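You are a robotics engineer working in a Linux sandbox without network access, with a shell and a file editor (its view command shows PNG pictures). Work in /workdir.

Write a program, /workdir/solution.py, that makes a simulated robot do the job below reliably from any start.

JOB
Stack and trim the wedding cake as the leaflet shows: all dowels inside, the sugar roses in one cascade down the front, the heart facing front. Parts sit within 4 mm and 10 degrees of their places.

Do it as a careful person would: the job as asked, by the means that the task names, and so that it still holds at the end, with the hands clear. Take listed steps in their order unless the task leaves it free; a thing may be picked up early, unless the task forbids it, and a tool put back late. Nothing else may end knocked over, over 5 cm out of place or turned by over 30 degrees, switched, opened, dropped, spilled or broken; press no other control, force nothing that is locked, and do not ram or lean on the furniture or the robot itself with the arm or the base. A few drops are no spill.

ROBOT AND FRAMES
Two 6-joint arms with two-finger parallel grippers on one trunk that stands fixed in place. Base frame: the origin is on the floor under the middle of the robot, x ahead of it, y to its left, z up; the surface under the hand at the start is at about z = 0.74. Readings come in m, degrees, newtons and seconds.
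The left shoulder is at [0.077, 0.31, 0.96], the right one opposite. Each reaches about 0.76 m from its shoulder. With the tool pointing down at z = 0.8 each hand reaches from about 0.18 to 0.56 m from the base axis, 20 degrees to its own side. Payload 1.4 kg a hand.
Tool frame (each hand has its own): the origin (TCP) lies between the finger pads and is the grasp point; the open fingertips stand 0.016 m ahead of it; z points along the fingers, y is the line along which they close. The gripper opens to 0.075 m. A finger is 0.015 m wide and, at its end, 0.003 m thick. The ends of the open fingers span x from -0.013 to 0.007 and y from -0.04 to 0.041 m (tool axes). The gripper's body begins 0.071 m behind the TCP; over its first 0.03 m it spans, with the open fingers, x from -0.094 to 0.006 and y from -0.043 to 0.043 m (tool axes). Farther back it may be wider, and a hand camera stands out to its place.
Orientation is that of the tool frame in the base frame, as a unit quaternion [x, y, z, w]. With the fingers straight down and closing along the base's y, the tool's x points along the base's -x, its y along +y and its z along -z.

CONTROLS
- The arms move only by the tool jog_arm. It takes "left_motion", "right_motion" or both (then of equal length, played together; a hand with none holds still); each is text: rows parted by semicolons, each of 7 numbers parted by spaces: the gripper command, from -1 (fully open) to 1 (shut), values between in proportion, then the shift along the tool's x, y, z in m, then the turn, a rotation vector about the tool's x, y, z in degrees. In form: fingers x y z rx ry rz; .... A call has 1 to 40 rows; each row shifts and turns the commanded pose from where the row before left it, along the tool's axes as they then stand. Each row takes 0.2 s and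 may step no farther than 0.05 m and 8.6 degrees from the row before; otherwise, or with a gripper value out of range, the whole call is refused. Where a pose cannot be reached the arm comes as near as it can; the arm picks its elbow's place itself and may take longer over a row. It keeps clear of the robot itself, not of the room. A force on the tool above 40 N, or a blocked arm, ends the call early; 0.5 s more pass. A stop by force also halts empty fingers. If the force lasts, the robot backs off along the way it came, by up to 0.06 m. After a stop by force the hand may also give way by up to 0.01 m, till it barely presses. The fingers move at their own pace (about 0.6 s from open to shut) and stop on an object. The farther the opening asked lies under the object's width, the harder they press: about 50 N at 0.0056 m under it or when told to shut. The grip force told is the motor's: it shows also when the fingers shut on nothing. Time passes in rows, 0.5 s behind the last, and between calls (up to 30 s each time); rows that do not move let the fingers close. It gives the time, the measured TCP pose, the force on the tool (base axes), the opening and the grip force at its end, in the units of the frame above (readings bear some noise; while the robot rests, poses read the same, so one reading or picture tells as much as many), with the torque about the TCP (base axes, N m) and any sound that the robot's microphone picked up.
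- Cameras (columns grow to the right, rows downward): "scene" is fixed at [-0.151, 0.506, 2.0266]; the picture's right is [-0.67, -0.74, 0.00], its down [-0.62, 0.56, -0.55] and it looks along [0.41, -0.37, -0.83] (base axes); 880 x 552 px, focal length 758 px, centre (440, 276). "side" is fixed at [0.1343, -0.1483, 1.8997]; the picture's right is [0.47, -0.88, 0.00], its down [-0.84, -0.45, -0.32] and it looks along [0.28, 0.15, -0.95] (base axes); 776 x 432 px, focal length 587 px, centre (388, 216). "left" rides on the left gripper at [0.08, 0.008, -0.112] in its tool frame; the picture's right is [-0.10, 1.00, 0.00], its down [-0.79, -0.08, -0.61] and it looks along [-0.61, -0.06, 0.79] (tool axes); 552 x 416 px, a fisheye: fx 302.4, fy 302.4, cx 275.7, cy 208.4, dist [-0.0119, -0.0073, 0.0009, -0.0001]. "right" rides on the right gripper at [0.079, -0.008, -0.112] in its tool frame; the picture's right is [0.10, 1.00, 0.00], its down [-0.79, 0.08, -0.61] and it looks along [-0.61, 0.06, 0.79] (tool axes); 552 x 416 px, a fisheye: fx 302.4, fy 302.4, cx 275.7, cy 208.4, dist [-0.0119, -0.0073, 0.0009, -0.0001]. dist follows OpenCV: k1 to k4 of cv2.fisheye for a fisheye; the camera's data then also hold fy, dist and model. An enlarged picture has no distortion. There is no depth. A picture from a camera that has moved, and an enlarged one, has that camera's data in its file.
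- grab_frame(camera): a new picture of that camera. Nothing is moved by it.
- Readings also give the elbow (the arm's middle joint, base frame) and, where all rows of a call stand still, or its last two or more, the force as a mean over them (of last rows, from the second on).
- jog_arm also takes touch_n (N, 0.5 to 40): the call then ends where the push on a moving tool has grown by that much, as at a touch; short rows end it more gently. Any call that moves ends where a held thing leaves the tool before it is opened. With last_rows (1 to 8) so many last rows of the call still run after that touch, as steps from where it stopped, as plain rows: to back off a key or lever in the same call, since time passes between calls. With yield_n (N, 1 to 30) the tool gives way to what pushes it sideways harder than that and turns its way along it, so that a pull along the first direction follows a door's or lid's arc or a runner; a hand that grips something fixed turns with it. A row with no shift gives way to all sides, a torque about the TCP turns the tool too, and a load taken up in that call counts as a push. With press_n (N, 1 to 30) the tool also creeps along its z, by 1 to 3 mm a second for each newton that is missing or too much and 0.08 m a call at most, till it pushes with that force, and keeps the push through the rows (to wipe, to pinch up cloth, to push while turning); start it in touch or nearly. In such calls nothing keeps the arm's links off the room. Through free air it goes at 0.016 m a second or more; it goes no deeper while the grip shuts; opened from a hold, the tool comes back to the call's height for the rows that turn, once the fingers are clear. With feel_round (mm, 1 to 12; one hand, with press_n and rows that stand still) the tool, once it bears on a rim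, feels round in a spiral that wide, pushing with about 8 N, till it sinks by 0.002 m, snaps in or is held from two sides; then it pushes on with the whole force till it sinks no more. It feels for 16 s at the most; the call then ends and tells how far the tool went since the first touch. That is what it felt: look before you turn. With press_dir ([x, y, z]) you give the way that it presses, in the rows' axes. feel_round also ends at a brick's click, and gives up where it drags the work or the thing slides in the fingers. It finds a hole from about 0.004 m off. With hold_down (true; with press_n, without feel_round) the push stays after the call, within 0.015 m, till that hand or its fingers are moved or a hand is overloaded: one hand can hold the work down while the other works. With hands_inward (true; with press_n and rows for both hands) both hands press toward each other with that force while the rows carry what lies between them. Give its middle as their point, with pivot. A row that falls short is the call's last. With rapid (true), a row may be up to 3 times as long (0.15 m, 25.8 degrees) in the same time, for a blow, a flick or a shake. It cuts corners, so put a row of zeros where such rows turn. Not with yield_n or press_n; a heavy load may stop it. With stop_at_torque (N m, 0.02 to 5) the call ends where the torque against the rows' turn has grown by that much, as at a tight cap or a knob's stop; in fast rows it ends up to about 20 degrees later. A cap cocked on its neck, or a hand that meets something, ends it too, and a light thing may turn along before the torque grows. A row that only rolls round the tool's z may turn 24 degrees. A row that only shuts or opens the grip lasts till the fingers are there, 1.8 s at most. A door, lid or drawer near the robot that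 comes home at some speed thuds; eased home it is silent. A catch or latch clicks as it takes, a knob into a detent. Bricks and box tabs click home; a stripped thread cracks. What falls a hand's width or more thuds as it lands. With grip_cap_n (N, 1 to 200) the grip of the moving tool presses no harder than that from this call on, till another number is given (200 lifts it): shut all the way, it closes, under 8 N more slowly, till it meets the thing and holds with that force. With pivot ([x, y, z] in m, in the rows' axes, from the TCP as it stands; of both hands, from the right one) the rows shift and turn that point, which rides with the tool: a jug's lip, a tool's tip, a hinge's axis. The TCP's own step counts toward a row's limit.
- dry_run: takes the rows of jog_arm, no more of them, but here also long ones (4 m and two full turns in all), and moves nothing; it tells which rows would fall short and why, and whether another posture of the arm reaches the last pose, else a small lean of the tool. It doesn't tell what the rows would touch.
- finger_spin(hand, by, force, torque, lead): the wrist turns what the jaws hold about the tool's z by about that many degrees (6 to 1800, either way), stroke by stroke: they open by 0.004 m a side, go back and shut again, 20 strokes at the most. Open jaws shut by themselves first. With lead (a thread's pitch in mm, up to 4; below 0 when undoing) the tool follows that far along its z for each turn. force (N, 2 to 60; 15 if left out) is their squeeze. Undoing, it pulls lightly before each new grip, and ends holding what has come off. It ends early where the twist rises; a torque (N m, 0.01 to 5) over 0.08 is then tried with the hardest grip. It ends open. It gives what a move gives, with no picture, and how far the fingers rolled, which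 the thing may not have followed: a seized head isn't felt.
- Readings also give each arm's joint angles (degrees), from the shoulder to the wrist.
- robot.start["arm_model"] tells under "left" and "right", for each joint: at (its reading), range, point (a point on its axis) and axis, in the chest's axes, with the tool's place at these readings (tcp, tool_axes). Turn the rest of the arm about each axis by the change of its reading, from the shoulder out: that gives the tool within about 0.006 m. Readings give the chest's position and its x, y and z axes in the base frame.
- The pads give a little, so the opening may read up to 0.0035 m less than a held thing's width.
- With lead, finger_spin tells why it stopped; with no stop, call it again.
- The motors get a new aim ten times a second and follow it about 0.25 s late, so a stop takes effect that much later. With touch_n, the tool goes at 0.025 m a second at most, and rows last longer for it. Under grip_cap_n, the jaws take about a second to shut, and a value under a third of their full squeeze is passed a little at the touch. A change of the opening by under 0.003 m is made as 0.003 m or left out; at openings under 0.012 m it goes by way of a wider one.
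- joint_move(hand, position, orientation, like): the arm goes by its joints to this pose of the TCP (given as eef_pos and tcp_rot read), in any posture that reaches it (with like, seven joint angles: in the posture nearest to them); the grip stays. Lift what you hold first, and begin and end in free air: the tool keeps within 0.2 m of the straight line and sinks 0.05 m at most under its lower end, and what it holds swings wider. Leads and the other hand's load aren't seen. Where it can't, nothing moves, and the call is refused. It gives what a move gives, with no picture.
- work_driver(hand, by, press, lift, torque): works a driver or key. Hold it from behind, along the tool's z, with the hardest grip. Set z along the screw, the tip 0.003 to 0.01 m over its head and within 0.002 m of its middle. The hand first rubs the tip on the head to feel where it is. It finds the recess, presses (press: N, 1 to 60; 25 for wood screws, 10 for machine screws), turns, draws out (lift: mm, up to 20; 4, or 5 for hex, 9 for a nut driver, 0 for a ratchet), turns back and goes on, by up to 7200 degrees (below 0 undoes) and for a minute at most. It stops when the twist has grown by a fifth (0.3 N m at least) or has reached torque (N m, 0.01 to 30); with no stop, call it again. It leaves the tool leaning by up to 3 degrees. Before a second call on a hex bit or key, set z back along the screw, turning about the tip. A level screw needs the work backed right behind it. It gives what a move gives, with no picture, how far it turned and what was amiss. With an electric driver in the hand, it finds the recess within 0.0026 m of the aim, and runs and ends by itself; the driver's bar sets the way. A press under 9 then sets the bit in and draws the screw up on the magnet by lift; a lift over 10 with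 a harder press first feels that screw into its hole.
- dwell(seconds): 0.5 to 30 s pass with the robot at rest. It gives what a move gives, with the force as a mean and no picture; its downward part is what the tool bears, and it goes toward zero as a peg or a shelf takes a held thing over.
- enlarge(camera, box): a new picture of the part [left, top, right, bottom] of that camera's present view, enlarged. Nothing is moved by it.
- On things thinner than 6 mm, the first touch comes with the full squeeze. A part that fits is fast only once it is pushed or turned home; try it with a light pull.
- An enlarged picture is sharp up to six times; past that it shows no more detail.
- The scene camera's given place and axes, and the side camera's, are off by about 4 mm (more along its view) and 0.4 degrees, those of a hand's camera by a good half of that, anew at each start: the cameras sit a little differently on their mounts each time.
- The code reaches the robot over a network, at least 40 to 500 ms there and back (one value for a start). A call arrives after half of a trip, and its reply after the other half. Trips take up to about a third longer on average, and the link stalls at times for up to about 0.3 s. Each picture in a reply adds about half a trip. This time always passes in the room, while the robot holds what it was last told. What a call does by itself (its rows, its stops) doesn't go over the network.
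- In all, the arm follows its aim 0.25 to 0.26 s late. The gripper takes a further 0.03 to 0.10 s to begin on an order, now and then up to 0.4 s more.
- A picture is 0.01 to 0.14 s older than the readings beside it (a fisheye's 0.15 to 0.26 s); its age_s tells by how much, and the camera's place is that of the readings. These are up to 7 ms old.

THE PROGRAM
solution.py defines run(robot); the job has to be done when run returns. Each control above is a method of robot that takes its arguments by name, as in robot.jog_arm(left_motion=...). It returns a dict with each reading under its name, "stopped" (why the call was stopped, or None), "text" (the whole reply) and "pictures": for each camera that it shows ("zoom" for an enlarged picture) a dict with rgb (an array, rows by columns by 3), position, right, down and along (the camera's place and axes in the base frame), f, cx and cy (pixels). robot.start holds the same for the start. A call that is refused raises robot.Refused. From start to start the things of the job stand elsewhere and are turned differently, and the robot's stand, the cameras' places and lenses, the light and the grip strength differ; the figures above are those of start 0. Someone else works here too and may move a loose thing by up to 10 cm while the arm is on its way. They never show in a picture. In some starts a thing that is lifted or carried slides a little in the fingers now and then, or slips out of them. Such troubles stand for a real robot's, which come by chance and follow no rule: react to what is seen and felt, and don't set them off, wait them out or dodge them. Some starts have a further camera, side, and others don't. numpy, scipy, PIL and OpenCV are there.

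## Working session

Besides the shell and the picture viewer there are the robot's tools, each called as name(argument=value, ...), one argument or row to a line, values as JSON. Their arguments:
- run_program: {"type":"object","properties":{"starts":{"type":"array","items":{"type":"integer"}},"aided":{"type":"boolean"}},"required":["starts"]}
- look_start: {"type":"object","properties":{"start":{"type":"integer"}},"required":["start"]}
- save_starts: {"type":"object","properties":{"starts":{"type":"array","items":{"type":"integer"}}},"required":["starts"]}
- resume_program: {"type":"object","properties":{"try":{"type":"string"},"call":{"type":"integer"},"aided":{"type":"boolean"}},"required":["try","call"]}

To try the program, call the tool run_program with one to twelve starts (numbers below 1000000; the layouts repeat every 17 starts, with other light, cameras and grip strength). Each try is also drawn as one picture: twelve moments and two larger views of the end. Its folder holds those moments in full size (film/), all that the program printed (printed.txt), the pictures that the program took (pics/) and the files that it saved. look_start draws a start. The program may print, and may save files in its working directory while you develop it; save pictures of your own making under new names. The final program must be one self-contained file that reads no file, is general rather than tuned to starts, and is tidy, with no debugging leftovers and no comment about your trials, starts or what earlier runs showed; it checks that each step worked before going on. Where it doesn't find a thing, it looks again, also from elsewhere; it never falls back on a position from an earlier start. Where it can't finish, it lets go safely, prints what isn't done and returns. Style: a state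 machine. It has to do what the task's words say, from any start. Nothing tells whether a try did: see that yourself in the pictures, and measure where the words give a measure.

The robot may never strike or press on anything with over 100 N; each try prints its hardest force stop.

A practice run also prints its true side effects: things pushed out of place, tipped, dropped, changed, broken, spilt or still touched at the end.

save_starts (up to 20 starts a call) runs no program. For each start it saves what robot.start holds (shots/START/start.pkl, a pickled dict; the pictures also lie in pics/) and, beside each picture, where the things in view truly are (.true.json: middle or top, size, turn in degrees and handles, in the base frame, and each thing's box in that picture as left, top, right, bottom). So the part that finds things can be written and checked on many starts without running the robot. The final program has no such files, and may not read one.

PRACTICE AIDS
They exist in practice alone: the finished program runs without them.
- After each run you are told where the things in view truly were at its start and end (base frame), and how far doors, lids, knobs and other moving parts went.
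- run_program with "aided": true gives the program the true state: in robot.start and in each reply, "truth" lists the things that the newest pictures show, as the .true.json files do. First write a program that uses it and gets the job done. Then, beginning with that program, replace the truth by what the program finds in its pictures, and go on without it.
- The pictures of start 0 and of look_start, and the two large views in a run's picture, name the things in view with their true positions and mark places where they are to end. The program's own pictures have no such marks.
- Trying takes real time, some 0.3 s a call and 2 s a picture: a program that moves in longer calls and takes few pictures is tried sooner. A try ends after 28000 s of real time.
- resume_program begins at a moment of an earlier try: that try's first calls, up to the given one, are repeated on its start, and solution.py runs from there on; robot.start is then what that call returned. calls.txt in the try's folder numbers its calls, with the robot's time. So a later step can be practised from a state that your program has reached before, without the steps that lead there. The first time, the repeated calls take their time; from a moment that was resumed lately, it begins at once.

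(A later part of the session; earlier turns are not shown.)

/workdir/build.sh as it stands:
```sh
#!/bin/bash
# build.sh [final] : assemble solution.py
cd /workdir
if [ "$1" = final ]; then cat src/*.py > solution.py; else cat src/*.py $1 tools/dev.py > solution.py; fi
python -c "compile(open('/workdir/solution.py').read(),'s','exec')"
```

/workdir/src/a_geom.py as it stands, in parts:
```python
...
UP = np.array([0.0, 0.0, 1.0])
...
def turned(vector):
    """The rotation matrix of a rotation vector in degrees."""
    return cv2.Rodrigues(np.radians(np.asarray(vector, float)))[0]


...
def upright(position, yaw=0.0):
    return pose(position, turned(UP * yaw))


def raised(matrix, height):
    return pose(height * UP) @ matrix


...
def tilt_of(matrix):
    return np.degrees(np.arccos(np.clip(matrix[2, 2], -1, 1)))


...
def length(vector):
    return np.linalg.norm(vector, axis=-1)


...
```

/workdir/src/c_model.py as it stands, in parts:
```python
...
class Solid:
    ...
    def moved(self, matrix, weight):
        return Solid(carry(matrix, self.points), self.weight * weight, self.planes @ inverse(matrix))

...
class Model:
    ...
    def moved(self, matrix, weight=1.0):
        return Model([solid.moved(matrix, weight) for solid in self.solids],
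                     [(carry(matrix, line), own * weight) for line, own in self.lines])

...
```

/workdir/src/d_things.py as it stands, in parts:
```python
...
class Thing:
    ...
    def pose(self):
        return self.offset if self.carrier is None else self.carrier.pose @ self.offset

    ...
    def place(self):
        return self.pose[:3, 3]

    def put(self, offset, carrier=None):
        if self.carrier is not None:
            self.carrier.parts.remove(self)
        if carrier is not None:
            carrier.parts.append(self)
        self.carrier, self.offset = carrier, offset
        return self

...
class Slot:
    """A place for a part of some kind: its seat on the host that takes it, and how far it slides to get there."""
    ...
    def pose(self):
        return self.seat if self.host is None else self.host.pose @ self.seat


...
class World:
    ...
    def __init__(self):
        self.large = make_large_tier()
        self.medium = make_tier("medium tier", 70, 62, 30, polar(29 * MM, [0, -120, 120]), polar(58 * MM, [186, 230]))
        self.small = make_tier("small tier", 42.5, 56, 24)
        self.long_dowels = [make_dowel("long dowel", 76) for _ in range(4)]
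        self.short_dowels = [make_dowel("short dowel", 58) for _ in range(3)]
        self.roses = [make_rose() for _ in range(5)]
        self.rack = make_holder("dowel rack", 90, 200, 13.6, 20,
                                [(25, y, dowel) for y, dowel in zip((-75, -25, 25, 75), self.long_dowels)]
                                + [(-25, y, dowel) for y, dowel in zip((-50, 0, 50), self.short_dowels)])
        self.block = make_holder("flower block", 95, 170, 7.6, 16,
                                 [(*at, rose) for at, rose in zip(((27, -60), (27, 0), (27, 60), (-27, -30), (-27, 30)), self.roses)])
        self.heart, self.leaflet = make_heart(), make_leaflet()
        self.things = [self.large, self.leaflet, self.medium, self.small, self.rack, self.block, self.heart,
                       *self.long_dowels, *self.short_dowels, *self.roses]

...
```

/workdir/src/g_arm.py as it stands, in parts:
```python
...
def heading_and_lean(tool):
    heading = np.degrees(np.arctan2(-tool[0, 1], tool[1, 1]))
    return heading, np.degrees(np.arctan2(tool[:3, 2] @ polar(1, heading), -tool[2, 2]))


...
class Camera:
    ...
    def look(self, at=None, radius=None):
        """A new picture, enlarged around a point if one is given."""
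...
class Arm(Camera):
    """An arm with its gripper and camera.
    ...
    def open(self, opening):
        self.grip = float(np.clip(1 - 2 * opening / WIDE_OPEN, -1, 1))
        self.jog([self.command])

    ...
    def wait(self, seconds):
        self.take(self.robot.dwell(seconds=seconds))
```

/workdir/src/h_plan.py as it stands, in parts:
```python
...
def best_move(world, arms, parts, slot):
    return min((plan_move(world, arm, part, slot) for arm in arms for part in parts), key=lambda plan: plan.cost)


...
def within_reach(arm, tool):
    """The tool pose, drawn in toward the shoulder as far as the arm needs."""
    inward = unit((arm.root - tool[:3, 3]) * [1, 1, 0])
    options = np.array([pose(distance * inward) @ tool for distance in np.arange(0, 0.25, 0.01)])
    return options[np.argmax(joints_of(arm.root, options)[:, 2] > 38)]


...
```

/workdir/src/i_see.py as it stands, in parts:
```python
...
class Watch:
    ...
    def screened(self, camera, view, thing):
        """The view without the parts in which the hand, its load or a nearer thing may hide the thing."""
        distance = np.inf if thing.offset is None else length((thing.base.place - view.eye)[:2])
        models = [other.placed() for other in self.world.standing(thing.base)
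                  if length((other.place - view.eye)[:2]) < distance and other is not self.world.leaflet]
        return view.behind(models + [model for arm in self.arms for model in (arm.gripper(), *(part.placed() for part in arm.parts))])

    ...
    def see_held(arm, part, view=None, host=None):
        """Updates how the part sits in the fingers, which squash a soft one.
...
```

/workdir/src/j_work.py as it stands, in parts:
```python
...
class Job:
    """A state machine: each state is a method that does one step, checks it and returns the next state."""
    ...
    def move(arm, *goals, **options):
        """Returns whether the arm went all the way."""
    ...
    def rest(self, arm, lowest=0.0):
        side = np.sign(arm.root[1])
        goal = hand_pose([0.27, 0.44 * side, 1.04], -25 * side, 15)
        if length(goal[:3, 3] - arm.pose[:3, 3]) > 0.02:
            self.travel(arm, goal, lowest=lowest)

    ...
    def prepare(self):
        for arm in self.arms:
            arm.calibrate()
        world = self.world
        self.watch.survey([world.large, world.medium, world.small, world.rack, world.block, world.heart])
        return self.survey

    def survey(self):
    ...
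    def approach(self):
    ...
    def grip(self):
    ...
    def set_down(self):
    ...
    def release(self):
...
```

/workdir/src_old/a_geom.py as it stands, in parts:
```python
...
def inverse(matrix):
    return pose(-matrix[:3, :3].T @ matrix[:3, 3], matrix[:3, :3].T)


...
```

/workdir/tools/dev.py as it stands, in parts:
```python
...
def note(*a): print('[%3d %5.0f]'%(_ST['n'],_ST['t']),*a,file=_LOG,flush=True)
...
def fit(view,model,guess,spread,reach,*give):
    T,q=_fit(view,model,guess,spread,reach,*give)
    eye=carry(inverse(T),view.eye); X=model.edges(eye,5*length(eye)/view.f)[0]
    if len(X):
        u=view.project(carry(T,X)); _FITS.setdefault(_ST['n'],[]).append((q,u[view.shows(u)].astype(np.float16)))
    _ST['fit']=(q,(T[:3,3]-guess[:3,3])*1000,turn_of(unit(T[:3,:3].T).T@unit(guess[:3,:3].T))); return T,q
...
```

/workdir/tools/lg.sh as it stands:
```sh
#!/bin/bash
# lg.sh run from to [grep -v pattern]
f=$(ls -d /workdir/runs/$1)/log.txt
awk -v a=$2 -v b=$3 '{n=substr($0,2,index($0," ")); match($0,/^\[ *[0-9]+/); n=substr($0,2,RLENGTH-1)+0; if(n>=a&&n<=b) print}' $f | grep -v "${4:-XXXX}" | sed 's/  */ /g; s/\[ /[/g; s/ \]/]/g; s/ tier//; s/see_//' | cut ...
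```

View /workdir/my/m1.png

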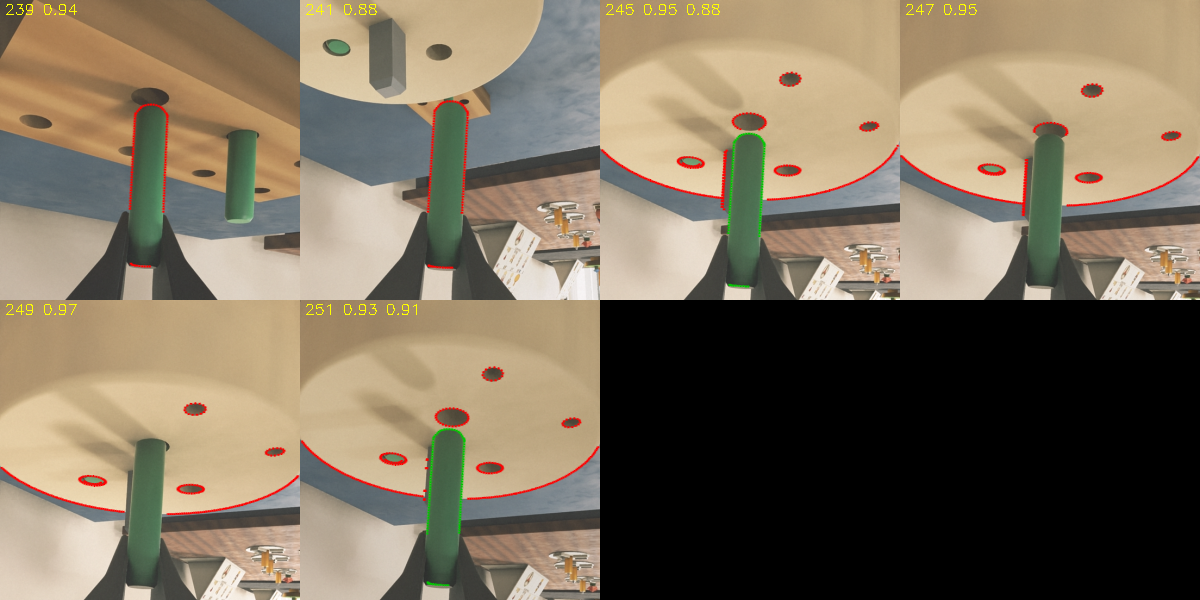

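```bash
cd /workdir && W=125 tools/lg.sh 027_start106 694 701 "register\|==="; echo; W=125 tools/lg.sh 027_start107 344 372 "register\|==="; echo; W=125 tools/lg.sh 027_start105 333 346 "register\|==="
```

```text
[694 705] go right 1 [509.9 -533. 816.] [-25.3 32.] err [-0.3 0.1 -0.3] 0.3 w 34.3
[695 705] grasp miss [0.4 -0.4 0.3]
[696 707] close right w 16.0 3.6
[698 712] go right 1 [509.8 -533.6 844.4] [-25.7 32.] err [-0.1 -0.1 -0.3] 0.2 w 15.0 F [0.5 0.7 -4.1]
[699 712] held small q 0.97 [-0.2 0. 0.4] [-0.3 -0.2 0.1] sq 0.901 off [-0.1 0.1 18.7] lean 31.8
[700 714] STOP stopped in row 6 (right hand): the held thing left the tool; the commanded pose is now the measured one
[700 714] go right 6 [452.9 -108.9 1041.7] [44.6 31.8] err [32.1 -410.6 -35.2] 70.4 w 0.0
[700 714] PRINT In step 'carry': the small has slipped out of the fingers.

[344 331] grasp miss [1.8 1.8 0.3]
[345 332] go right 1 [305.6 -449.9 816.] [-38.4 28.] err [-0.6 0.5 -0.4] 0.3 w 33.8
[346 332] grasp miss [2.1 0.8 0.7]
[347 335] close right w 14.3 2.3
[349 339] go right 1 [304.7 -449.2 844.3] [-38.2 27.5] err [-0.5 0.2 0.5] 0.2 w 14.6 F [0.5 0.8 -4.4]
[350 339] held small q 0.94 [-0.2 -0. 0.7] [0.1 0.1 0.] sq 0.871 off [-1.1 1.2 18.8] lean 27.6
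[351 344] go right 6 [448.4 -100.7 1041.8] [45.2 27.6] err [0.1 -0.3 4.9] 0.5 w 14.6
[352 344] held small q 0.93 [0.3 -0.1 0.7] [-0.2 -0.1 0.] sq 0.871 off [-1.2 1.3 19.6] lean 27.5
[354 349] go left 1 [338.3 21.6 1037.1] [-50. 45.] err [-1.2 1.7 -3.7] 0.8 w 74.6
[355 349] locate left large q 0.94 [0.5 0.3 1.4] [0.6 1. 1.4] at [449.5 -99.5 850.] -0.1 corr [-2.4 2.6 -4.2] [-1.8 1.5 -1.1]
[356 349] load small q 0.86 [0.1 -0.1 -0.1] [0.1 0.1 0.] corr [-2.6 -6.2 -8.5] [-1.4 4.3 0.9]
[357 351] go right 1 [448.3 -100.7 1029.6] [45.1 27.5] err [0.2 -0.9 -5.9] 1.1 w 14.6
[358 351] held small q 0.91 [0.5 0. 0.7] [0. -0.1 -0.1] sq 0.869 off [-1.1 1.2 20.4] lean 27.4
[359 351] load small q 0.93 [-0.1 -0.1 0.7] [0.2 0.1 0.9] corr [-2.7 -6.2 -7.8] [-2. 4.1 0.2]
[359 351] miss [-1. -1.6 6.] tilt 0.9 yaw 0.7
[360 352] go right 1 [449.4 -100.1 1022.5] [45.7 26.6] err [0.9 -0.4 1.] 0.5 w 14.6
[361 352] held small q 0.89 [0.1 0. 0.1] [-0. -0.1 -0.1] sq 0.869 off [-1.1 1.2 20.6] lean 27.3
[362 352] load small q 0.95 [0.1 0.2 0.7] [-0.1 -0. 0.3] corr [-2.6 -6.1 -7.2] [-2.1 4.2 -0.1]
[362 352] miss [1.6 0.1 5.6] tilt 0.3 yaw 1.0
[363 354] go right 1 [448.8 -100.4 1022.6] [45.9 27.] err [0.8 0.2 -0.1] 0.2 w 14.6
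[364 354] held small q 0.89 [0.1 0. 0.2] [0. -0. -0.1] sq 0.869 off [-1.1 1.2 20.8] lean 27.3
[365 354] load small q 0.95 [0.1 -0.3 -1.1] [-0.1 0.1 -0.1] corr [-2.5 -6.3 -8.2] [-2. 4.3 -0.]
[365 354] miss [0.8 -0.1 2.6] tilt 0.4 yaw 1.1
[366 355] go right 1 [448.9 -100.4 1015.8] [46.1 26.9] err [-0. -0.7 5.3] 0.6 w 14.6 F [4.7 2. 1.1]
[367 355] held small q 0.90 [0. 0. 0.] [-0. 0.1 -0.1] sq 0.869 off [-1.1 1.1 20.8] lean 27.4
[368 355] load small q 0.93 [-0. 0.2 0.3] [0. -0.1 -0.1] corr [-2.5 -6.1 -7.9] [-1.9 4.2 0.]
[368 355] miss [0.8 -0.1 2.6] tilt 0.2 yaw 1.1
[369 357] go right 1 [448.1 -100.7 1026.8] [45.9 27.6] err [0.1 0.5 -1.] 0.3 w 14.6 F [-6.4 -3. -7.]
[370 357] held small q 0.90 [0. -0. 0.1] [-0.1 0. -0.] sq 0.870 off [-1.1 1.2 20.9] lean 27.4
[371 357] load small q 0.95 [0.1 0.2 0.4] [0. -0.1 -0.2] corr [-2.5 -5.9 -7.5] [-1.8 4.1 0.2]
[371 357] miss [-0.1 0.6 7.4] tilt 0.1 yaw 1.1
[372 358] go right 1 [448.3 -100.6 1022.9] [45.9 27.4] err [-0.6 -0.7 -0.4] 0.4 w 14.6

[333 495] grasp miss [1.2 1.3 -0.5]
[334 498] close right w 15.8 4.8
[336 503] go right 1 [353. -361.3 844.7] [-33.5 31.7] err [-1.9 -0.1 -0.6] 0.2 w 14.8 F [0.2 0.9 -4.]
[337 503] held small q 0.96 [0.2 -0. 0.5] [0.2 0.1 0.4] sq 0.884 off [-1. 1. 19.3] lean 31.9
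[338 509] go right 6 [395.4 -106.6 1042.3] [45.4 31.9] err [-0.8 -2.1 0.1] 1.0 w 14.8
[339 509] held small q 0.89 [0.5 0. 0.7] [-0.1 -0.3 0.1] sq 0.883 off [-1. 1. 20.1] lean 31.5
[341 516] go left 1 [287.7 12.7 1035.] [-50. 45.] err [-1. -0.5 -1.6] 0.3 w 75.0
[342 516] locate left large q 0.94 [-0.4 5.3 -0.8] [-0.1 0.4 0.4] at [396.4 -105.6 850.] -0.3 corr [-3. 3.7 -8.5] [1. 2.6 3.4
[343 516] load small q 0.90 [-0. 0. 0.] [-0. -0. 0.2] corr [-6.1 -5.9 -0.2] [0.2 -0.3 3.6]
[344 519] go right 1 [395.4 -106.6 1030.1] [45.4 31.5] err [3.6 0.9 3.5] 1.5 w 14.8
[345 519] held small q 0.92 [0.1 0. 0.4] [0.1 0.3 0.2] sq 0.885 off [-1.1 1.1 20.5] lean 31.8
[346 519] load small q 0.94 [0.4 -0.6 1.] [0.1 -0.3 0.5] corr [-5.7 -6.5 0.8] [0. -0.5 3.2]
[346 519] miss [5.9 1. 16.2] tilt 1.5 yaw 0.2
```

```bash
cd /workdir && python tools/ov.py 027_start107 3 600 355 367 368; W=125 tools/lg.sh 027_start107 353 357 "==="; grep "miss \[" runs/027_start107/log.txt | tail -32 | cut -c1-60 | awk 'NR%2==0'
```

```text
[354 349] go left 1 [338.3 21.6 1037.1] [-50. 45.] err [-1.2 1.7 -3.7] 0.8 w 74.6
[355 349] locate left large q 0.94 [0.5 0.3 1.4] [0.6 1. 1.4] at [449.5 -99.5 850.] -0.1 corr [-2.4 2.6 -4.2] [-1.8 1.5 -1.1]
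[356 349] register left medium zoom q 0.89 [2.5 -2.7 -1.4] [-0.3 -0.3 -0.8]
[356 349] load small q 0.86 [0.1 -0.1 -0.1] [0.1 0.1 0.] corr [-2.6 -6.2 -8.5] [-1.4 4.3 0.9]
[357 351] go right 1 [448.3 -100.7 1029.6] [45.1 27.5] err [0.2 -0.9 -5.9] 1.1 w 14.6
[330   314] miss [ -0.3   0.2 -24.2] tilt 0.7 yaw 0.0
[344   331] grasp miss [1.8 1.8 0.3]
[359   351] miss [-1.  -1.6  6. ] tilt 0.9 yaw 0.7
[365   354] miss [ 0.8 -0.1  2.6] tilt 0.4 yaw 1.1
[371   357] miss [-0.1  0.6  7.4] tilt 0.1 yaw 1.1
[377   359] miss [ 0.2 -0.   4.2] tilt 0.4 yaw 1.2
[383   362] miss [-0.5 -0.8  6.4] tilt 0.8 yaw 1.2
[389   365] miss [0.3 0.7 2.8] tilt 0.9 yaw 1.3
[395   368] miss [-0.4 -0.2  4.3] tilt 1.0 yaw 1.0
[401   371] miss [ 0.9 -0.   7. ] tilt 1.3 yaw 1.1
[407   374] miss [ 0.4 -0.6  2.9] tilt 2.5 yaw 0.3
[413   377] miss [-1.1  0.4  4.7] tilt 0.4 yaw -0.2
[419   380] miss [-0.3 -0.7  7.9] tilt 2.4 yaw -0.2
[425   383] miss [-0.5  0.2  2.7] tilt 1.9 yaw 1.2
[431   386] miss [-0.5 -2.5  3.2] tilt 0.6 yaw -1.2
[437   389] miss [-0.9 -1.   2.9] tilt 1.2 yaw -1.6
```

View /workdir/my/m1.png

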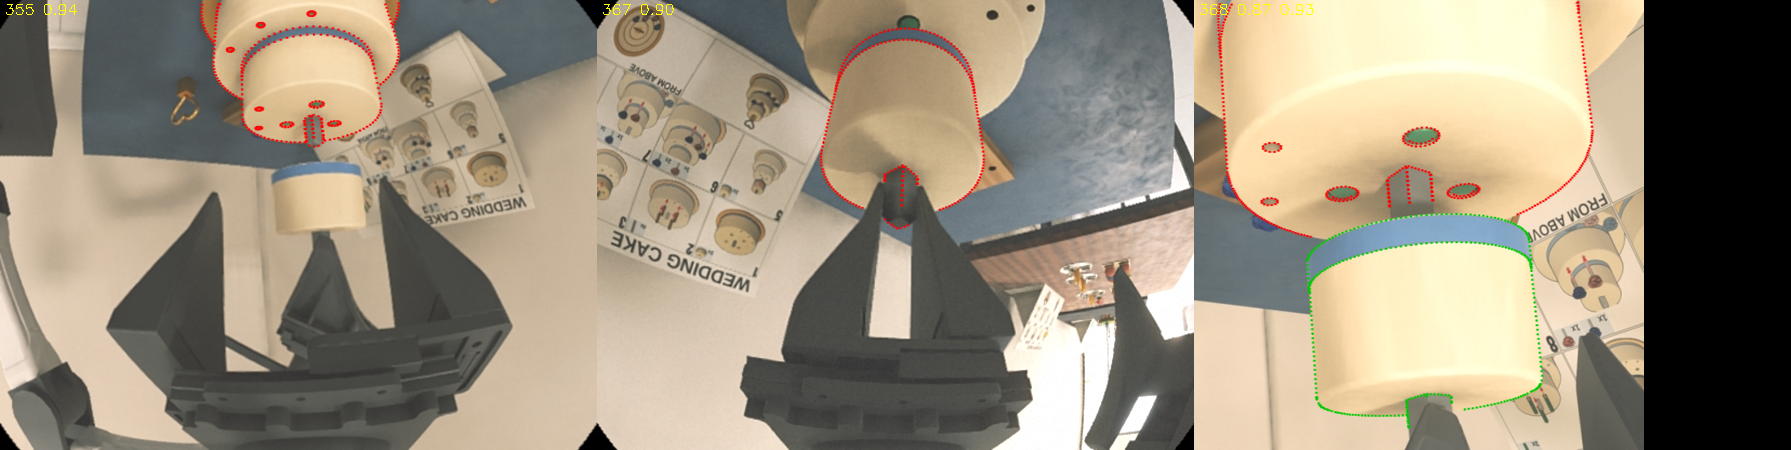

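```bash
cd /workdir && cat > x/e2.py <<'EOF'
TARGET={102:(13.7,14.4),103:(13.7,14.0),104:(13.4,13.7),107:(13.1,13.4),105:(14.0,13.1),106:(12.8,14.8)}
def run(robot):
    import os
    n=int(os.getcwd().split('start')[-1].split('/')[0]) if 'start' in os.getcwd() else None
    note('cwd',os.getcwd())
    job=Job(robot); job.prepare(); job.survey(); W=job.world
    key=tuple(np.round(W.large.place[:2]*20).astype(int))+tuple(np.round(W.medium.place[:2]*100).astype(int))
    refs={102:(.388,.21),103:(.319,.457),104:(.36,.12),105:(.3,.215),106:(.323,.122),107:(.38,.254)}
    n=min(refs,key=lambda k:length(W.medium.place[:2]-refs[k])); note('start',n)
    for part,target in zip((W.medium,W.small),TARGET[n]):
        def close(force,self=None):
            arm=job.arm; cap=5.0
            for i in range(14):
                Arm.close(arm,cap); w0=arm.opening; arm.wait(1.0); note('R',part.name,'cap %.1f w %.1f %.1f f %.1f'%(cap,w0*1000,arm.opening*1000,_ST['last'][arm.name+'_finger_force']))
                if arm.opening*1000<=target+0.05: break
                cap+=1.0 if arm.opening*1000>target+0.5 else 0.5
        for _ in range(2):
            slot=Slot(part.name,None,part.pose); plan=best_move(W,job.arms,[part],slot)
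            _,job.arm,job.part,job.slot,job.grasp,job.spin=plan
            if job.approach().__name__=='grip': break
        arm=job.arm; arm.close=close
        try:
            job.grip(); home=arm.pose
            def m(tag): job.watch.see_held(arm,part); note('R',tag,'t %.0f w %.1f sq %.3f z %.1f lean %.1f'%(_ST['t'],arm.opening*1000,part.squash,inverse(part.offset)[2,3]*1000,180-tilt_of(part.offset)))
            m('lift')
            up=within_reach(arm,raised(home,0.15))
            job.move(arm,up,up@pose(axes=turned([0,0,0])),pace=0.035); m('up')
            job.move(arm,pose(up[:3,3])@upright((-.03,0,0),30*np.sign(arm.root[1])*-1)@pose(-up[:3,3])@up,up,pace=0.035); m('turn')
            arm.wait(15); m('wait')
            job.move(arm,home,pace=0.035); m('down')
            job.set_down(); job.release()
            for k in range(2):
                view=arm.look(); G=pose(part.place,turned(UP*heading_and_lean(arm.pose)[0]))
                T,q=fit(job.watch.screened(arm,view,part),part.model.moved(inverse(G)@part.pose),G,(0.005,)*3+(2,)*3,0.008,0.03); note('R resid %.3f q %.2f'%(length(T[:3,1]),q)); arm.wait(10)
        except Trouble as e:
            note('R',e); arm.open(0.04)
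            if part.carrier is arm: part.put(slot.seat)
            arm.load=0
        del arm.close
        job.rest(arm)
EOF
./build.sh x/e2.py
```

```text
(no output)
```

run_program(
  starts=[102,103,104,105,106,107],
)

```text
start 102: the program crashed; ended at 16 s after 13 calls; force stops 0; side effects: none; picture: runs/028_start102/film.png
truly, at the start (base frame, m): long dowel middle [0.578, 0.251, 0.786], turned -82.0 degrees; long dowel middle [0.585, 0.202, 0.786], turned -82.0 degrees; long dowel middle [0.592, 0.152, 0.786], turned -82.0 degrees; long dowel middle [0.599, 0.103, 0.786], turned -82.0 degrees; medium cake tier middle [0.388, 0.21, 0.786], turned 90.0 degrees; short dowel middle [0.532, 0.219, 0.777], turned -82.0 degrees; short dowel middle [0.539, 0.17, 0.777], turned -82.0 degrees; short dowel middle [0.546, 0.12, 0.777], turned -82.0 degrees; small cake tier middle [0.375, -0.352, 0.78], turned -147.0 degrees; blue sugar rose middle [0.599, -0.29, 0.775], turned -96.0 degrees; pink sugar rose middle [0.592, -0.349, 0.775], turned -96.0 degrees; blue sugar rose middle [0.586, -0.409, 0.775], turned -96.0 degrees; pink sugar rose middle [0.542, -0.314, 0.775], turned -96.0 degrees; blue sugar rose middle [0.535, -0.373, 0.775], turned -96.0 degrees; heart topper middle [0.457, -0.537, 0.78], turned 138.0 degrees; sugar flower block middle [0.565, -0.346, 0.754], turned -96.0 degrees
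truly, at the end (base frame, m): long dowel middle [0.578, 0.251, 0.786], turned -82.0 degrees; long dowel middle [0.585, 0.202, 0.786], turned -82.0 degrees; long dowel middle [0.592, 0.152, 0.786], turned -82.0 degrees; long dowel middle [0.599, 0.103, 0.786], turned -82.0 degrees; medium cake tier middle [0.388, 0.21, 0.786], turned 90.0 degrees; short dowel middle [0.532, 0.219, 0.777], turned -82.0 degrees; short dowel middle [0.539, 0.17, 0.777], turned -82.0 degrees; short dowel middle [0.546, 0.12, 0.777], turned -82.0 degrees; small cake tier middle [0.375, -0.352, 0.78], turned -147.0 degrees; blue sugar rose middle [0.599, -0.29, 0.775], turned -96.0 degrees; pink sugar rose middle [0.592, -0.349, 0.775], turned -96.0 degrees; blue sugar rose middle [0.586, -0.409, 0.775], turned -96.0 degrees; pink sugar rose middle [0.542, -0.314, 0.775], turned -96.0 degrees; blue sugar rose middle [0.535, -0.373, 0.775], turned -96.0 degrees; heart topper middle [0.457, -0.537, 0.78], turned 138.0 degrees; dowel block middle [0.564, 0.173, 0.754], turned -82.0 degrees
Traceback (most recent call last):
  File "solution.py", line 1552, in run
    else: _run(R)
          ~~~~^^^
  File "solution.py", line 1445, in run
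    job.grip(); home=arm.pose
    ~~~~~~~~^^
  File "solution.py", line 1524, in g
    with open('ck/%d.pkl'%_ST['n'],'wb') as o: _P(o).dump((name,job))
                                               ~~~~~~~~~~^^^^^^^^^^^^
AttributeError: Can't get local object 'run.<locals>.close'

start 103: the program crashed; ended at 14 s after 17 calls; force stops 0; side effects: none; picture: runs/028_start103/film.png
truly, at the start (base frame, m): long dowel middle [0.52, 0.478, 0.786], turned -85.0 degrees; long dowel middle [0.524, 0.428, 0.786], turned -85.0 degrees; long dowel middle [0.528, 0.378, 0.786], turned -85.0 degrees; long dowel middle [0.532, 0.328, 0.786], turned -85.0 degrees; medium cake tier middle [0.319, 0.457, 0.786], turned -129.0 degrees; short dowel middle [0.472, 0.449, 0.777], turned -85.0 degrees; short dowel middle [0.476, 0.399, 0.777], turned -85.0 degrees; short dowel middle [0.481, 0.349, 0.777], turned -85.0 degrees; small cake tier middle [0.381, -0.116, 0.78], turned -17.0 degrees; blue sugar rose middle [0.54, -0.088, 0.775], turned -92.0 degrees; pink sugar rose middle [0.538, -0.148, 0.775], turned -92.0 degrees; blue sugar rose middle [0.535, -0.208, 0.775], turned -92.0 degrees; pink sugar rose middle [0.485, -0.116, 0.775], turned -92.0 degrees; blue sugar rose middle [0.482, -0.176, 0.775], turned -92.0 degrees; heart topper middle [0.539, -0.322, 0.78], turned 102.0 degrees; sugar flower block middle [0.511, -0.147, 0.754], turned -92.0 degrees
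truly, at the end (base frame, m): long dowel middle [0.52, 0.478, 0.786], turned -85.0 degrees; long dowel middle [0.524, 0.428, 0.786], turned -85.0 degrees; long dowel middle [0.528, 0.378, 0.786], turned -85.0 degrees; long dowel middle [0.532, 0.328, 0.786], turned -85.0 degrees; medium cake tier middle [0.319, 0.457, 0.786], turned -129.0 degrees; short dowel middle [0.472, 0.449, 0.777], turned -85.0 degrees; short dowel middle [0.476, 0.399, 0.777], turned -85.0 degrees; short dowel middle [0.481, 0.349, 0.777], turned -85.0 degrees; small cake tier middle [0.381, -0.116, 0.78], turned -17.0 degrees; blue sugar rose middle [0.54, -0.088, 0.775], turned -92.0 degrees; pink sugar rose middle [0.538, -0.148, 0.775], turned -92.0 degrees; blue sugar rose middle [0.535, -0.208, 0.775], turned -92.0 degrees; pink sugar rose middle [0.485, -0.116, 0.775], turned -92.0 degrees; blue sugar rose middle [0.482, -0.176, 0.775], turned -92.0 degrees; heart topper middle [0.539, -0.322, 0.78], turned 102.0 degrees; dowel block middle [0.501, 0.401, 0.754], turned -85.0 degrees
Traceback (most recent call last):
  File "solution.py", line 1552, in run
    else: _run(R)
          ~~~~^^^
  File "solution.py", line 1445, in run
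    job.grip(); home=arm.pose
    ~~~~~~~~^^
  File "solution.py", line 1524, in g
    with open('ck/%d.pkl'%_ST['n'],'wb') as o: _P(o).dump((name,job))
                                               ~~~~~~~~~~^^^^^^^^^^^^
AttributeError: Can't get local object 'run.<locals>.close'

start 104: the program crashed; ended at 16 s after 18 calls; force stops 0; side effects: none; picture: runs/028_start104/film.png
truly, at the start (base frame, m): long dowel middle [0.616, 0.224, 0.786], turned -100.0 degrees; long dowel middle [0.607, 0.175, 0.786], turned -100.0 degrees; long dowel middle [0.598, 0.126, 0.786], turned -100.0 degrees; long dowel middle [0.589, 0.077, 0.786], turned -100.0 degrees; medium cake tier middle [0.36, 0.12, 0.786], turned -84.0 degrees; short dowel middle [0.562, 0.208, 0.777], turned -100.0 degrees; short dowel middle [0.554, 0.159, 0.777], turned -100.0 degrees; short dowel middle [0.545, 0.11, 0.777], turned -100.0 degrees; small cake tier middle [0.315, -0.431, 0.78], turned -31.0 degrees; blue sugar rose middle [0.529, -0.319, 0.775], turned -115.0 degrees; pink sugar rose middle [0.504, -0.373, 0.775], turned -115.0 degrees; blue sugar rose middle [0.478, -0.427, 0.775], turned -115.0 degrees; pink sugar rose middle [0.468, -0.323, 0.775], turned -115.0 degrees; blue sugar rose middle [0.442, -0.377, 0.775], turned -115.0 degrees; heart topper middle [0.588, -0.499, 0.78], turned 169.0 degrees; large cake tier middle [0.45, -0.1, 0.81], turned -90.0 degrees
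truly, at the end (base frame, m): long dowel middle [0.616, 0.224, 0.786], turned -100.0 degrees; long dowel middle [0.607, 0.175, 0.786], turned -100.0 degrees; long dowel middle [0.598, 0.126, 0.786], turned -100.0 degrees; long dowel middle [0.589, 0.077, 0.786], turned -100.0 degrees; medium cake tier middle [0.36, 0.12, 0.786], turned -84.0 degrees; short dowel middle [0.562, 0.208, 0.777], turned -100.0 degrees; short dowel middle [0.554, 0.159, 0.777], turned -100.0 degrees; short dowel middle [0.545, 0.11, 0.777], turned -100.0 degrees; small cake tier middle [0.315, -0.431, 0.78], turned -31.0 degrees; blue sugar rose middle [0.529, -0.319, 0.775], turned -115.0 degrees; pink sugar rose middle [0.504, -0.373, 0.775], turned -115.0 degrees; blue sugar rose middle [0.478, -0.427, 0.775], turned -115.0 degrees; pink sugar rose middle [0.468, -0.323, 0.775], turned -115.0 degrees; blue sugar rose middle [0.442, -0.377, 0.775], turned -115.0 degrees; heart topper middle [0.588, -0.499, 0.78], turned 169.0 degrees; large cake tier middle [0.45, -0.1, 0.81], turned -90.0 degrees
Traceback (most recent call last):
  File "solution.py", line 1552, in run
    else: _run(R)
          ~~~~^^^
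  File "solution.py", line 1445, in run
    job.grip(); home=arm.pose
    ~~~~~~~~^^
  File "solution.py", line 1524, in g
    with open('ck/%d.pkl'%_ST['n'],'wb') as o: _P(o).dump((name,job))
                                               ~~~~~~~~~~^^^^^^^^^^^^
AttributeError: Can't get local object 'run.<locals>.close'

start 105: the program crashed; ended at 26 s after 19 calls; force stops 0; side effects: none; picture: runs/028_start105/film.png
truly, at the start (base frame, m): long dowel middle [0.512, 0.267, 0.786], turned -76.0 degrees; long dowel middle [0.524, 0.219, 0.786], turned -76.0 degrees; long dowel middle [0.535, 0.17, 0.786], turned -76.0 degrees; long dowel middle [0.547, 0.122, 0.786], turned -76.0 degrees; medium cake tier middle [0.3, 0.215, 0.786], turned 161.0 degrees; short dowel middle [0.469, 0.231, 0.777], turned -76.0 degrees; short dowel middle [0.481, 0.183, 0.777], turned -76.0 degrees; short dowel middle [0.493, 0.134, 0.777], turned -76.0 degrees; small cake tier middle [0.364, -0.358, 0.78], turned 102.0 degrees; blue sugar rose middle [0.545, -0.265, 0.775], turned -81.0 degrees; pink sugar rose middle [0.555, -0.324, 0.775], turned -81.0 degrees; blue sugar rose middle [0.565, -0.383, 0.775], turned -81.0 degrees; pink sugar rose middle [0.497, -0.303, 0.775], turned -81.0 degrees; blue sugar rose middle [0.507, -0.362, 0.775], turned -81.0 degrees; heart topper middle [0.504, -0.502, 0.78], turned -68.0 degrees; sugar flower block middle [0.528, -0.328, 0.754], turned -81.0 degrees
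truly, at the end (base frame, m): long dowel middle [0.512, 0.267, 0.786], turned -76.0 degrees; long dowel middle [0.524, 0.219, 0.786], turned -76.0 degrees; long dowel middle [0.535, 0.17, 0.786], turned -76.0 degrees; long dowel middle [0.547, 0.122, 0.786], turned -76.0 degrees; medium cake tier middle [0.3, 0.215, 0.786], turned 161.0 degrees; short dowel middle [0.469, 0.231, 0.777], turned -76.0 degrees; short dowel middle [0.481, 0.183, 0.777], turned -76.0 degrees; short dowel middle [0.493, 0.134, 0.777], turned -76.0 degrees; small cake tier middle [0.364, -0.358, 0.78], turned 102.0 degrees; blue sugar rose middle [0.545, -0.265, 0.775], turned -81.0 degrees; pink sugar rose middle [0.555, -0.324, 0.775], turned -81.0 degrees; blue sugar rose middle [0.565, -0.383, 0.775], turned -81.0 degrees; pink sugar rose middle [0.497, -0.303, 0.775], turned -81.0 degrees; blue sugar rose middle [0.507, -0.362, 0.775], turned -81.0 degrees; heart topper middle [0.504, -0.502, 0.78], turned -68.0 degrees; dowel block middle [0.505, 0.189, 0.754], turned -76.0 degrees
Traceback (most recent call last):
  File "solution.py", line 1552, in run
    else: _run(R)
          ~~~~^^^
  File "solution.py", line 1445, in run
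    job.grip(); home=arm.pose
    ~~~~~~~~^^
  File "solution.py", line 1524, in g
    with open('ck/%d.pkl'%_ST['n'],'wb') as o: _P(o).dump((name,job))
                                               ~~~~~~~~~~^^^^^^^^^^^^
AttributeError: Can't get local object 'run.<locals>.close'

start 106: the program crashed; ended at 15 s after 15 calls; force stops 0; side effects: none; picture: runs/028_start106/film.png
truly, at the start (base frame, m): long dowel middle [0.618, 0.209, 0.786], turned -101.0 degrees; long dowel middle [0.609, 0.16, 0.786], turned -101.0 degrees; long dowel middle [0.6, 0.111, 0.786], turned -101.0 degrees; long dowel middle [0.591, 0.062, 0.786], turned -101.0 degrees; medium cake tier middle [0.323, 0.122, 0.786], turned -16.0 degrees; short dowel middle [0.565, 0.194, 0.777], turned -101.0 degrees; short dowel middle [0.555, 0.144, 0.777], turned -101.0 degrees; short dowel middle [0.546, 0.095, 0.777], turned -101.0 degrees; small cake tier middle [0.505, -0.52, 0.78], turned -160.0 degrees; blue sugar rose middle [0.447, -0.273, 0.775], turned -99.0 degrees; pink sugar rose middle [0.438, -0.332, 0.775], turned -99.0 degrees; blue sugar rose middle [0.429, -0.392, 0.775], turned -99.0 degrees; pink sugar rose middle [0.389, -0.295, 0.775], turned -99.0 degrees; blue sugar rose middle [0.38, -0.354, 0.775], turned -99.0 degrees; heart topper middle [0.602, -0.362, 0.78], turned -16.0 degrees; sugar flower block middle [0.412, -0.328, 0.754], turned -99.0 degrees
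truly, at the end (base frame, m): long dowel middle [0.618, 0.209, 0.786], turned -101.0 degrees; long dowel middle [0.609, 0.16, 0.786], turned -101.0 degrees; long dowel middle [0.6, 0.111, 0.786], turned -101.0 degrees; long dowel middle [0.591, 0.062, 0.786], turned -101.0 degrees; medium cake tier middle [0.323, 0.122, 0.786], turned -16.0 degrees; short dowel middle [0.565, 0.194, 0.777], turned -101.0 degrees; short dowel middle [0.555, 0.144, 0.777], turned -101.0 degrees; short dowel middle [0.546, 0.095, 0.777], turned -101.0 degrees; small cake tier middle [0.505, -0.52, 0.78], turned -160.0 degrees; blue sugar rose middle [0.447, -0.273, 0.775], turned -99.0 degrees; pink sugar rose middle [0.438, -0.332, 0.775], turned -99.0 degrees; blue sugar rose middle [0.429, -0.392, 0.775], turned -99.0 degrees; pink sugar rose middle [0.389, -0.295, 0.775], turned -99.0 degrees; blue sugar rose middle [0.38, -0.354, 0.775], turned -99.0 degrees; heart topper middle [0.602, -0.362, 0.78], turned -16.0 degrees; large cake tier middle [0.45, -0.1, 0.81], turned -90.0 degrees
Traceback (most recent call last):
  File "solution.py", line 1552, in run
    else: _run(R)
          ~~~~^^^
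  File "solution.py", line 1445, in run
    job.grip(); home=arm.pose
    ~~~~~~~~^^
  File "solution.py", line 1524, in g
    with open('ck/%d.pkl'%_ST['n'],'wb') as o: _P(o).dump((name,job))
                                               ~~~~~~~~~~^^^^^^^^^^^^
AttributeError: Can't get local object 'run.<locals>.close'

start 107: the program crashed; ended at 15 s after 19 calls; force stops 0; side effects: none; picture: runs/028_start107/film.png
truly, at the start (base frame, m): long dowel middle [0.589, 0.253, 0.786], turned -88.0 degrees; long dowel middle [0.59, 0.203, 0.786], turned -88.0 degrees; long dowel middle [0.592, 0.153, 0.786], turned -88.0 degrees; long dowel middle [0.593, 0.103, 0.786], turned -88.0 degrees; medium cake tier middle [0.38, 0.254, 0.786], turned -130.0 degrees; short dowel middle [0.54, 0.227, 0.777], turned -88.0 degrees; short dowel middle [0.541, 0.177, 0.777], turned -88.0 degrees; short dowel middle [0.542, 0.127, 0.777], turned -88.0 degrees; small cake tier middle [0.309, -0.436, 0.78], turned -84.0 degrees; blue sugar rose middle [0.591, -0.295, 0.775], turned -104.0 degrees; pink sugar rose middle [0.576, -0.353, 0.775], turned -104.0 degrees; blue sugar rose middle [0.561, -0.411, 0.775], turned -104.0 degrees; pink sugar rose middle [0.531, -0.31, 0.775], turned -104.0 degrees; blue sugar rose middle [0.516, -0.368, 0.775], turned -104.0 degrees; heart topper middle [0.384, -0.337, 0.78], turned -122.0 degrees; sugar flower block middle [0.55, -0.346, 0.754], turned -104.0 degrees
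truly, at the end (base frame, m): long dowel middle [0.589, 0.253, 0.786], turned -88.0 degrees; long dowel middle [0.59, 0.203, 0.786], turned -88.0 degrees; long dowel middle [0.592, 0.153, 0.786], turned -88.0 degrees; long dowel middle [0.593, 0.103, 0.786], turned -88.0 degrees; medium cake tier middle [0.422, 0.3, 0.786], turned -132.0 degrees; short dowel middle [0.54, 0.227, 0.777], turned -88.0 degrees; short dowel middle [0.541, 0.177, 0.777], turned -88.0 degrees; short dowel middle [0.542, 0.127, 0.777], turned -88.0 degrees; small cake tier middle [0.309, -0.436, 0.78], turned -84.0 degrees; blue sugar rose middle [0.591, -0.295, 0.775], turned -104.0 degrees; pink sugar rose middle [0.576, -0.353, 0.775], turned -104.0 degrees; blue sugar rose middle [0.561, -0.411, 0.775], turned -104.0 degrees; pink sugar rose middle [0.531, -0.31, 0.775], turned -104.0 degrees; blue sugar rose middle [0.516, -0.368, 0.775], turned -104.0 degrees; heart topper middle [0.384, -0.337, 0.78], turned -122.0 degrees; dowel block middle [0.566, 0.177, 0.754], turned -88.0 degrees
Traceback (most recent call last):
  File "solution.py", line 1552, in run
    else: _run(R)
          ~~~~^^^
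  File "solution.py", line 1445, in run
    job.grip(); home=arm.pose
    ~~~~~~~~^^
  File "solution.py", line 1524, in g
    with open('ck/%d.pkl'%_ST['n'],'wb') as o: _P(o).dump((name,job))
                                               ~~~~~~~~~~^^^^^^^^^^^^
AttributeError: Can't get local object 'run.<locals>.close'
```

```bash
cd /workdir && for s in 102 103 104 105 106 107; do echo "== $s"; grep -h "\] R \|\] start" runs/028_start$s/log.txt | cut -c13- | sed 's/^R //; s/medium tier/M/; s/small tier/S/' | tr '\n' ';' | sed 's/;lift/\n  lift/g; s/;S cap 5.0/\nS cap 5.0/; s/;[MS] cap/;/g'; echo; done
```

```text
== 102
start 102;
== 103
start 103;
== 104
start 104;
== 105
start 105;
== 106
start 106;
== 107
start 107;
```

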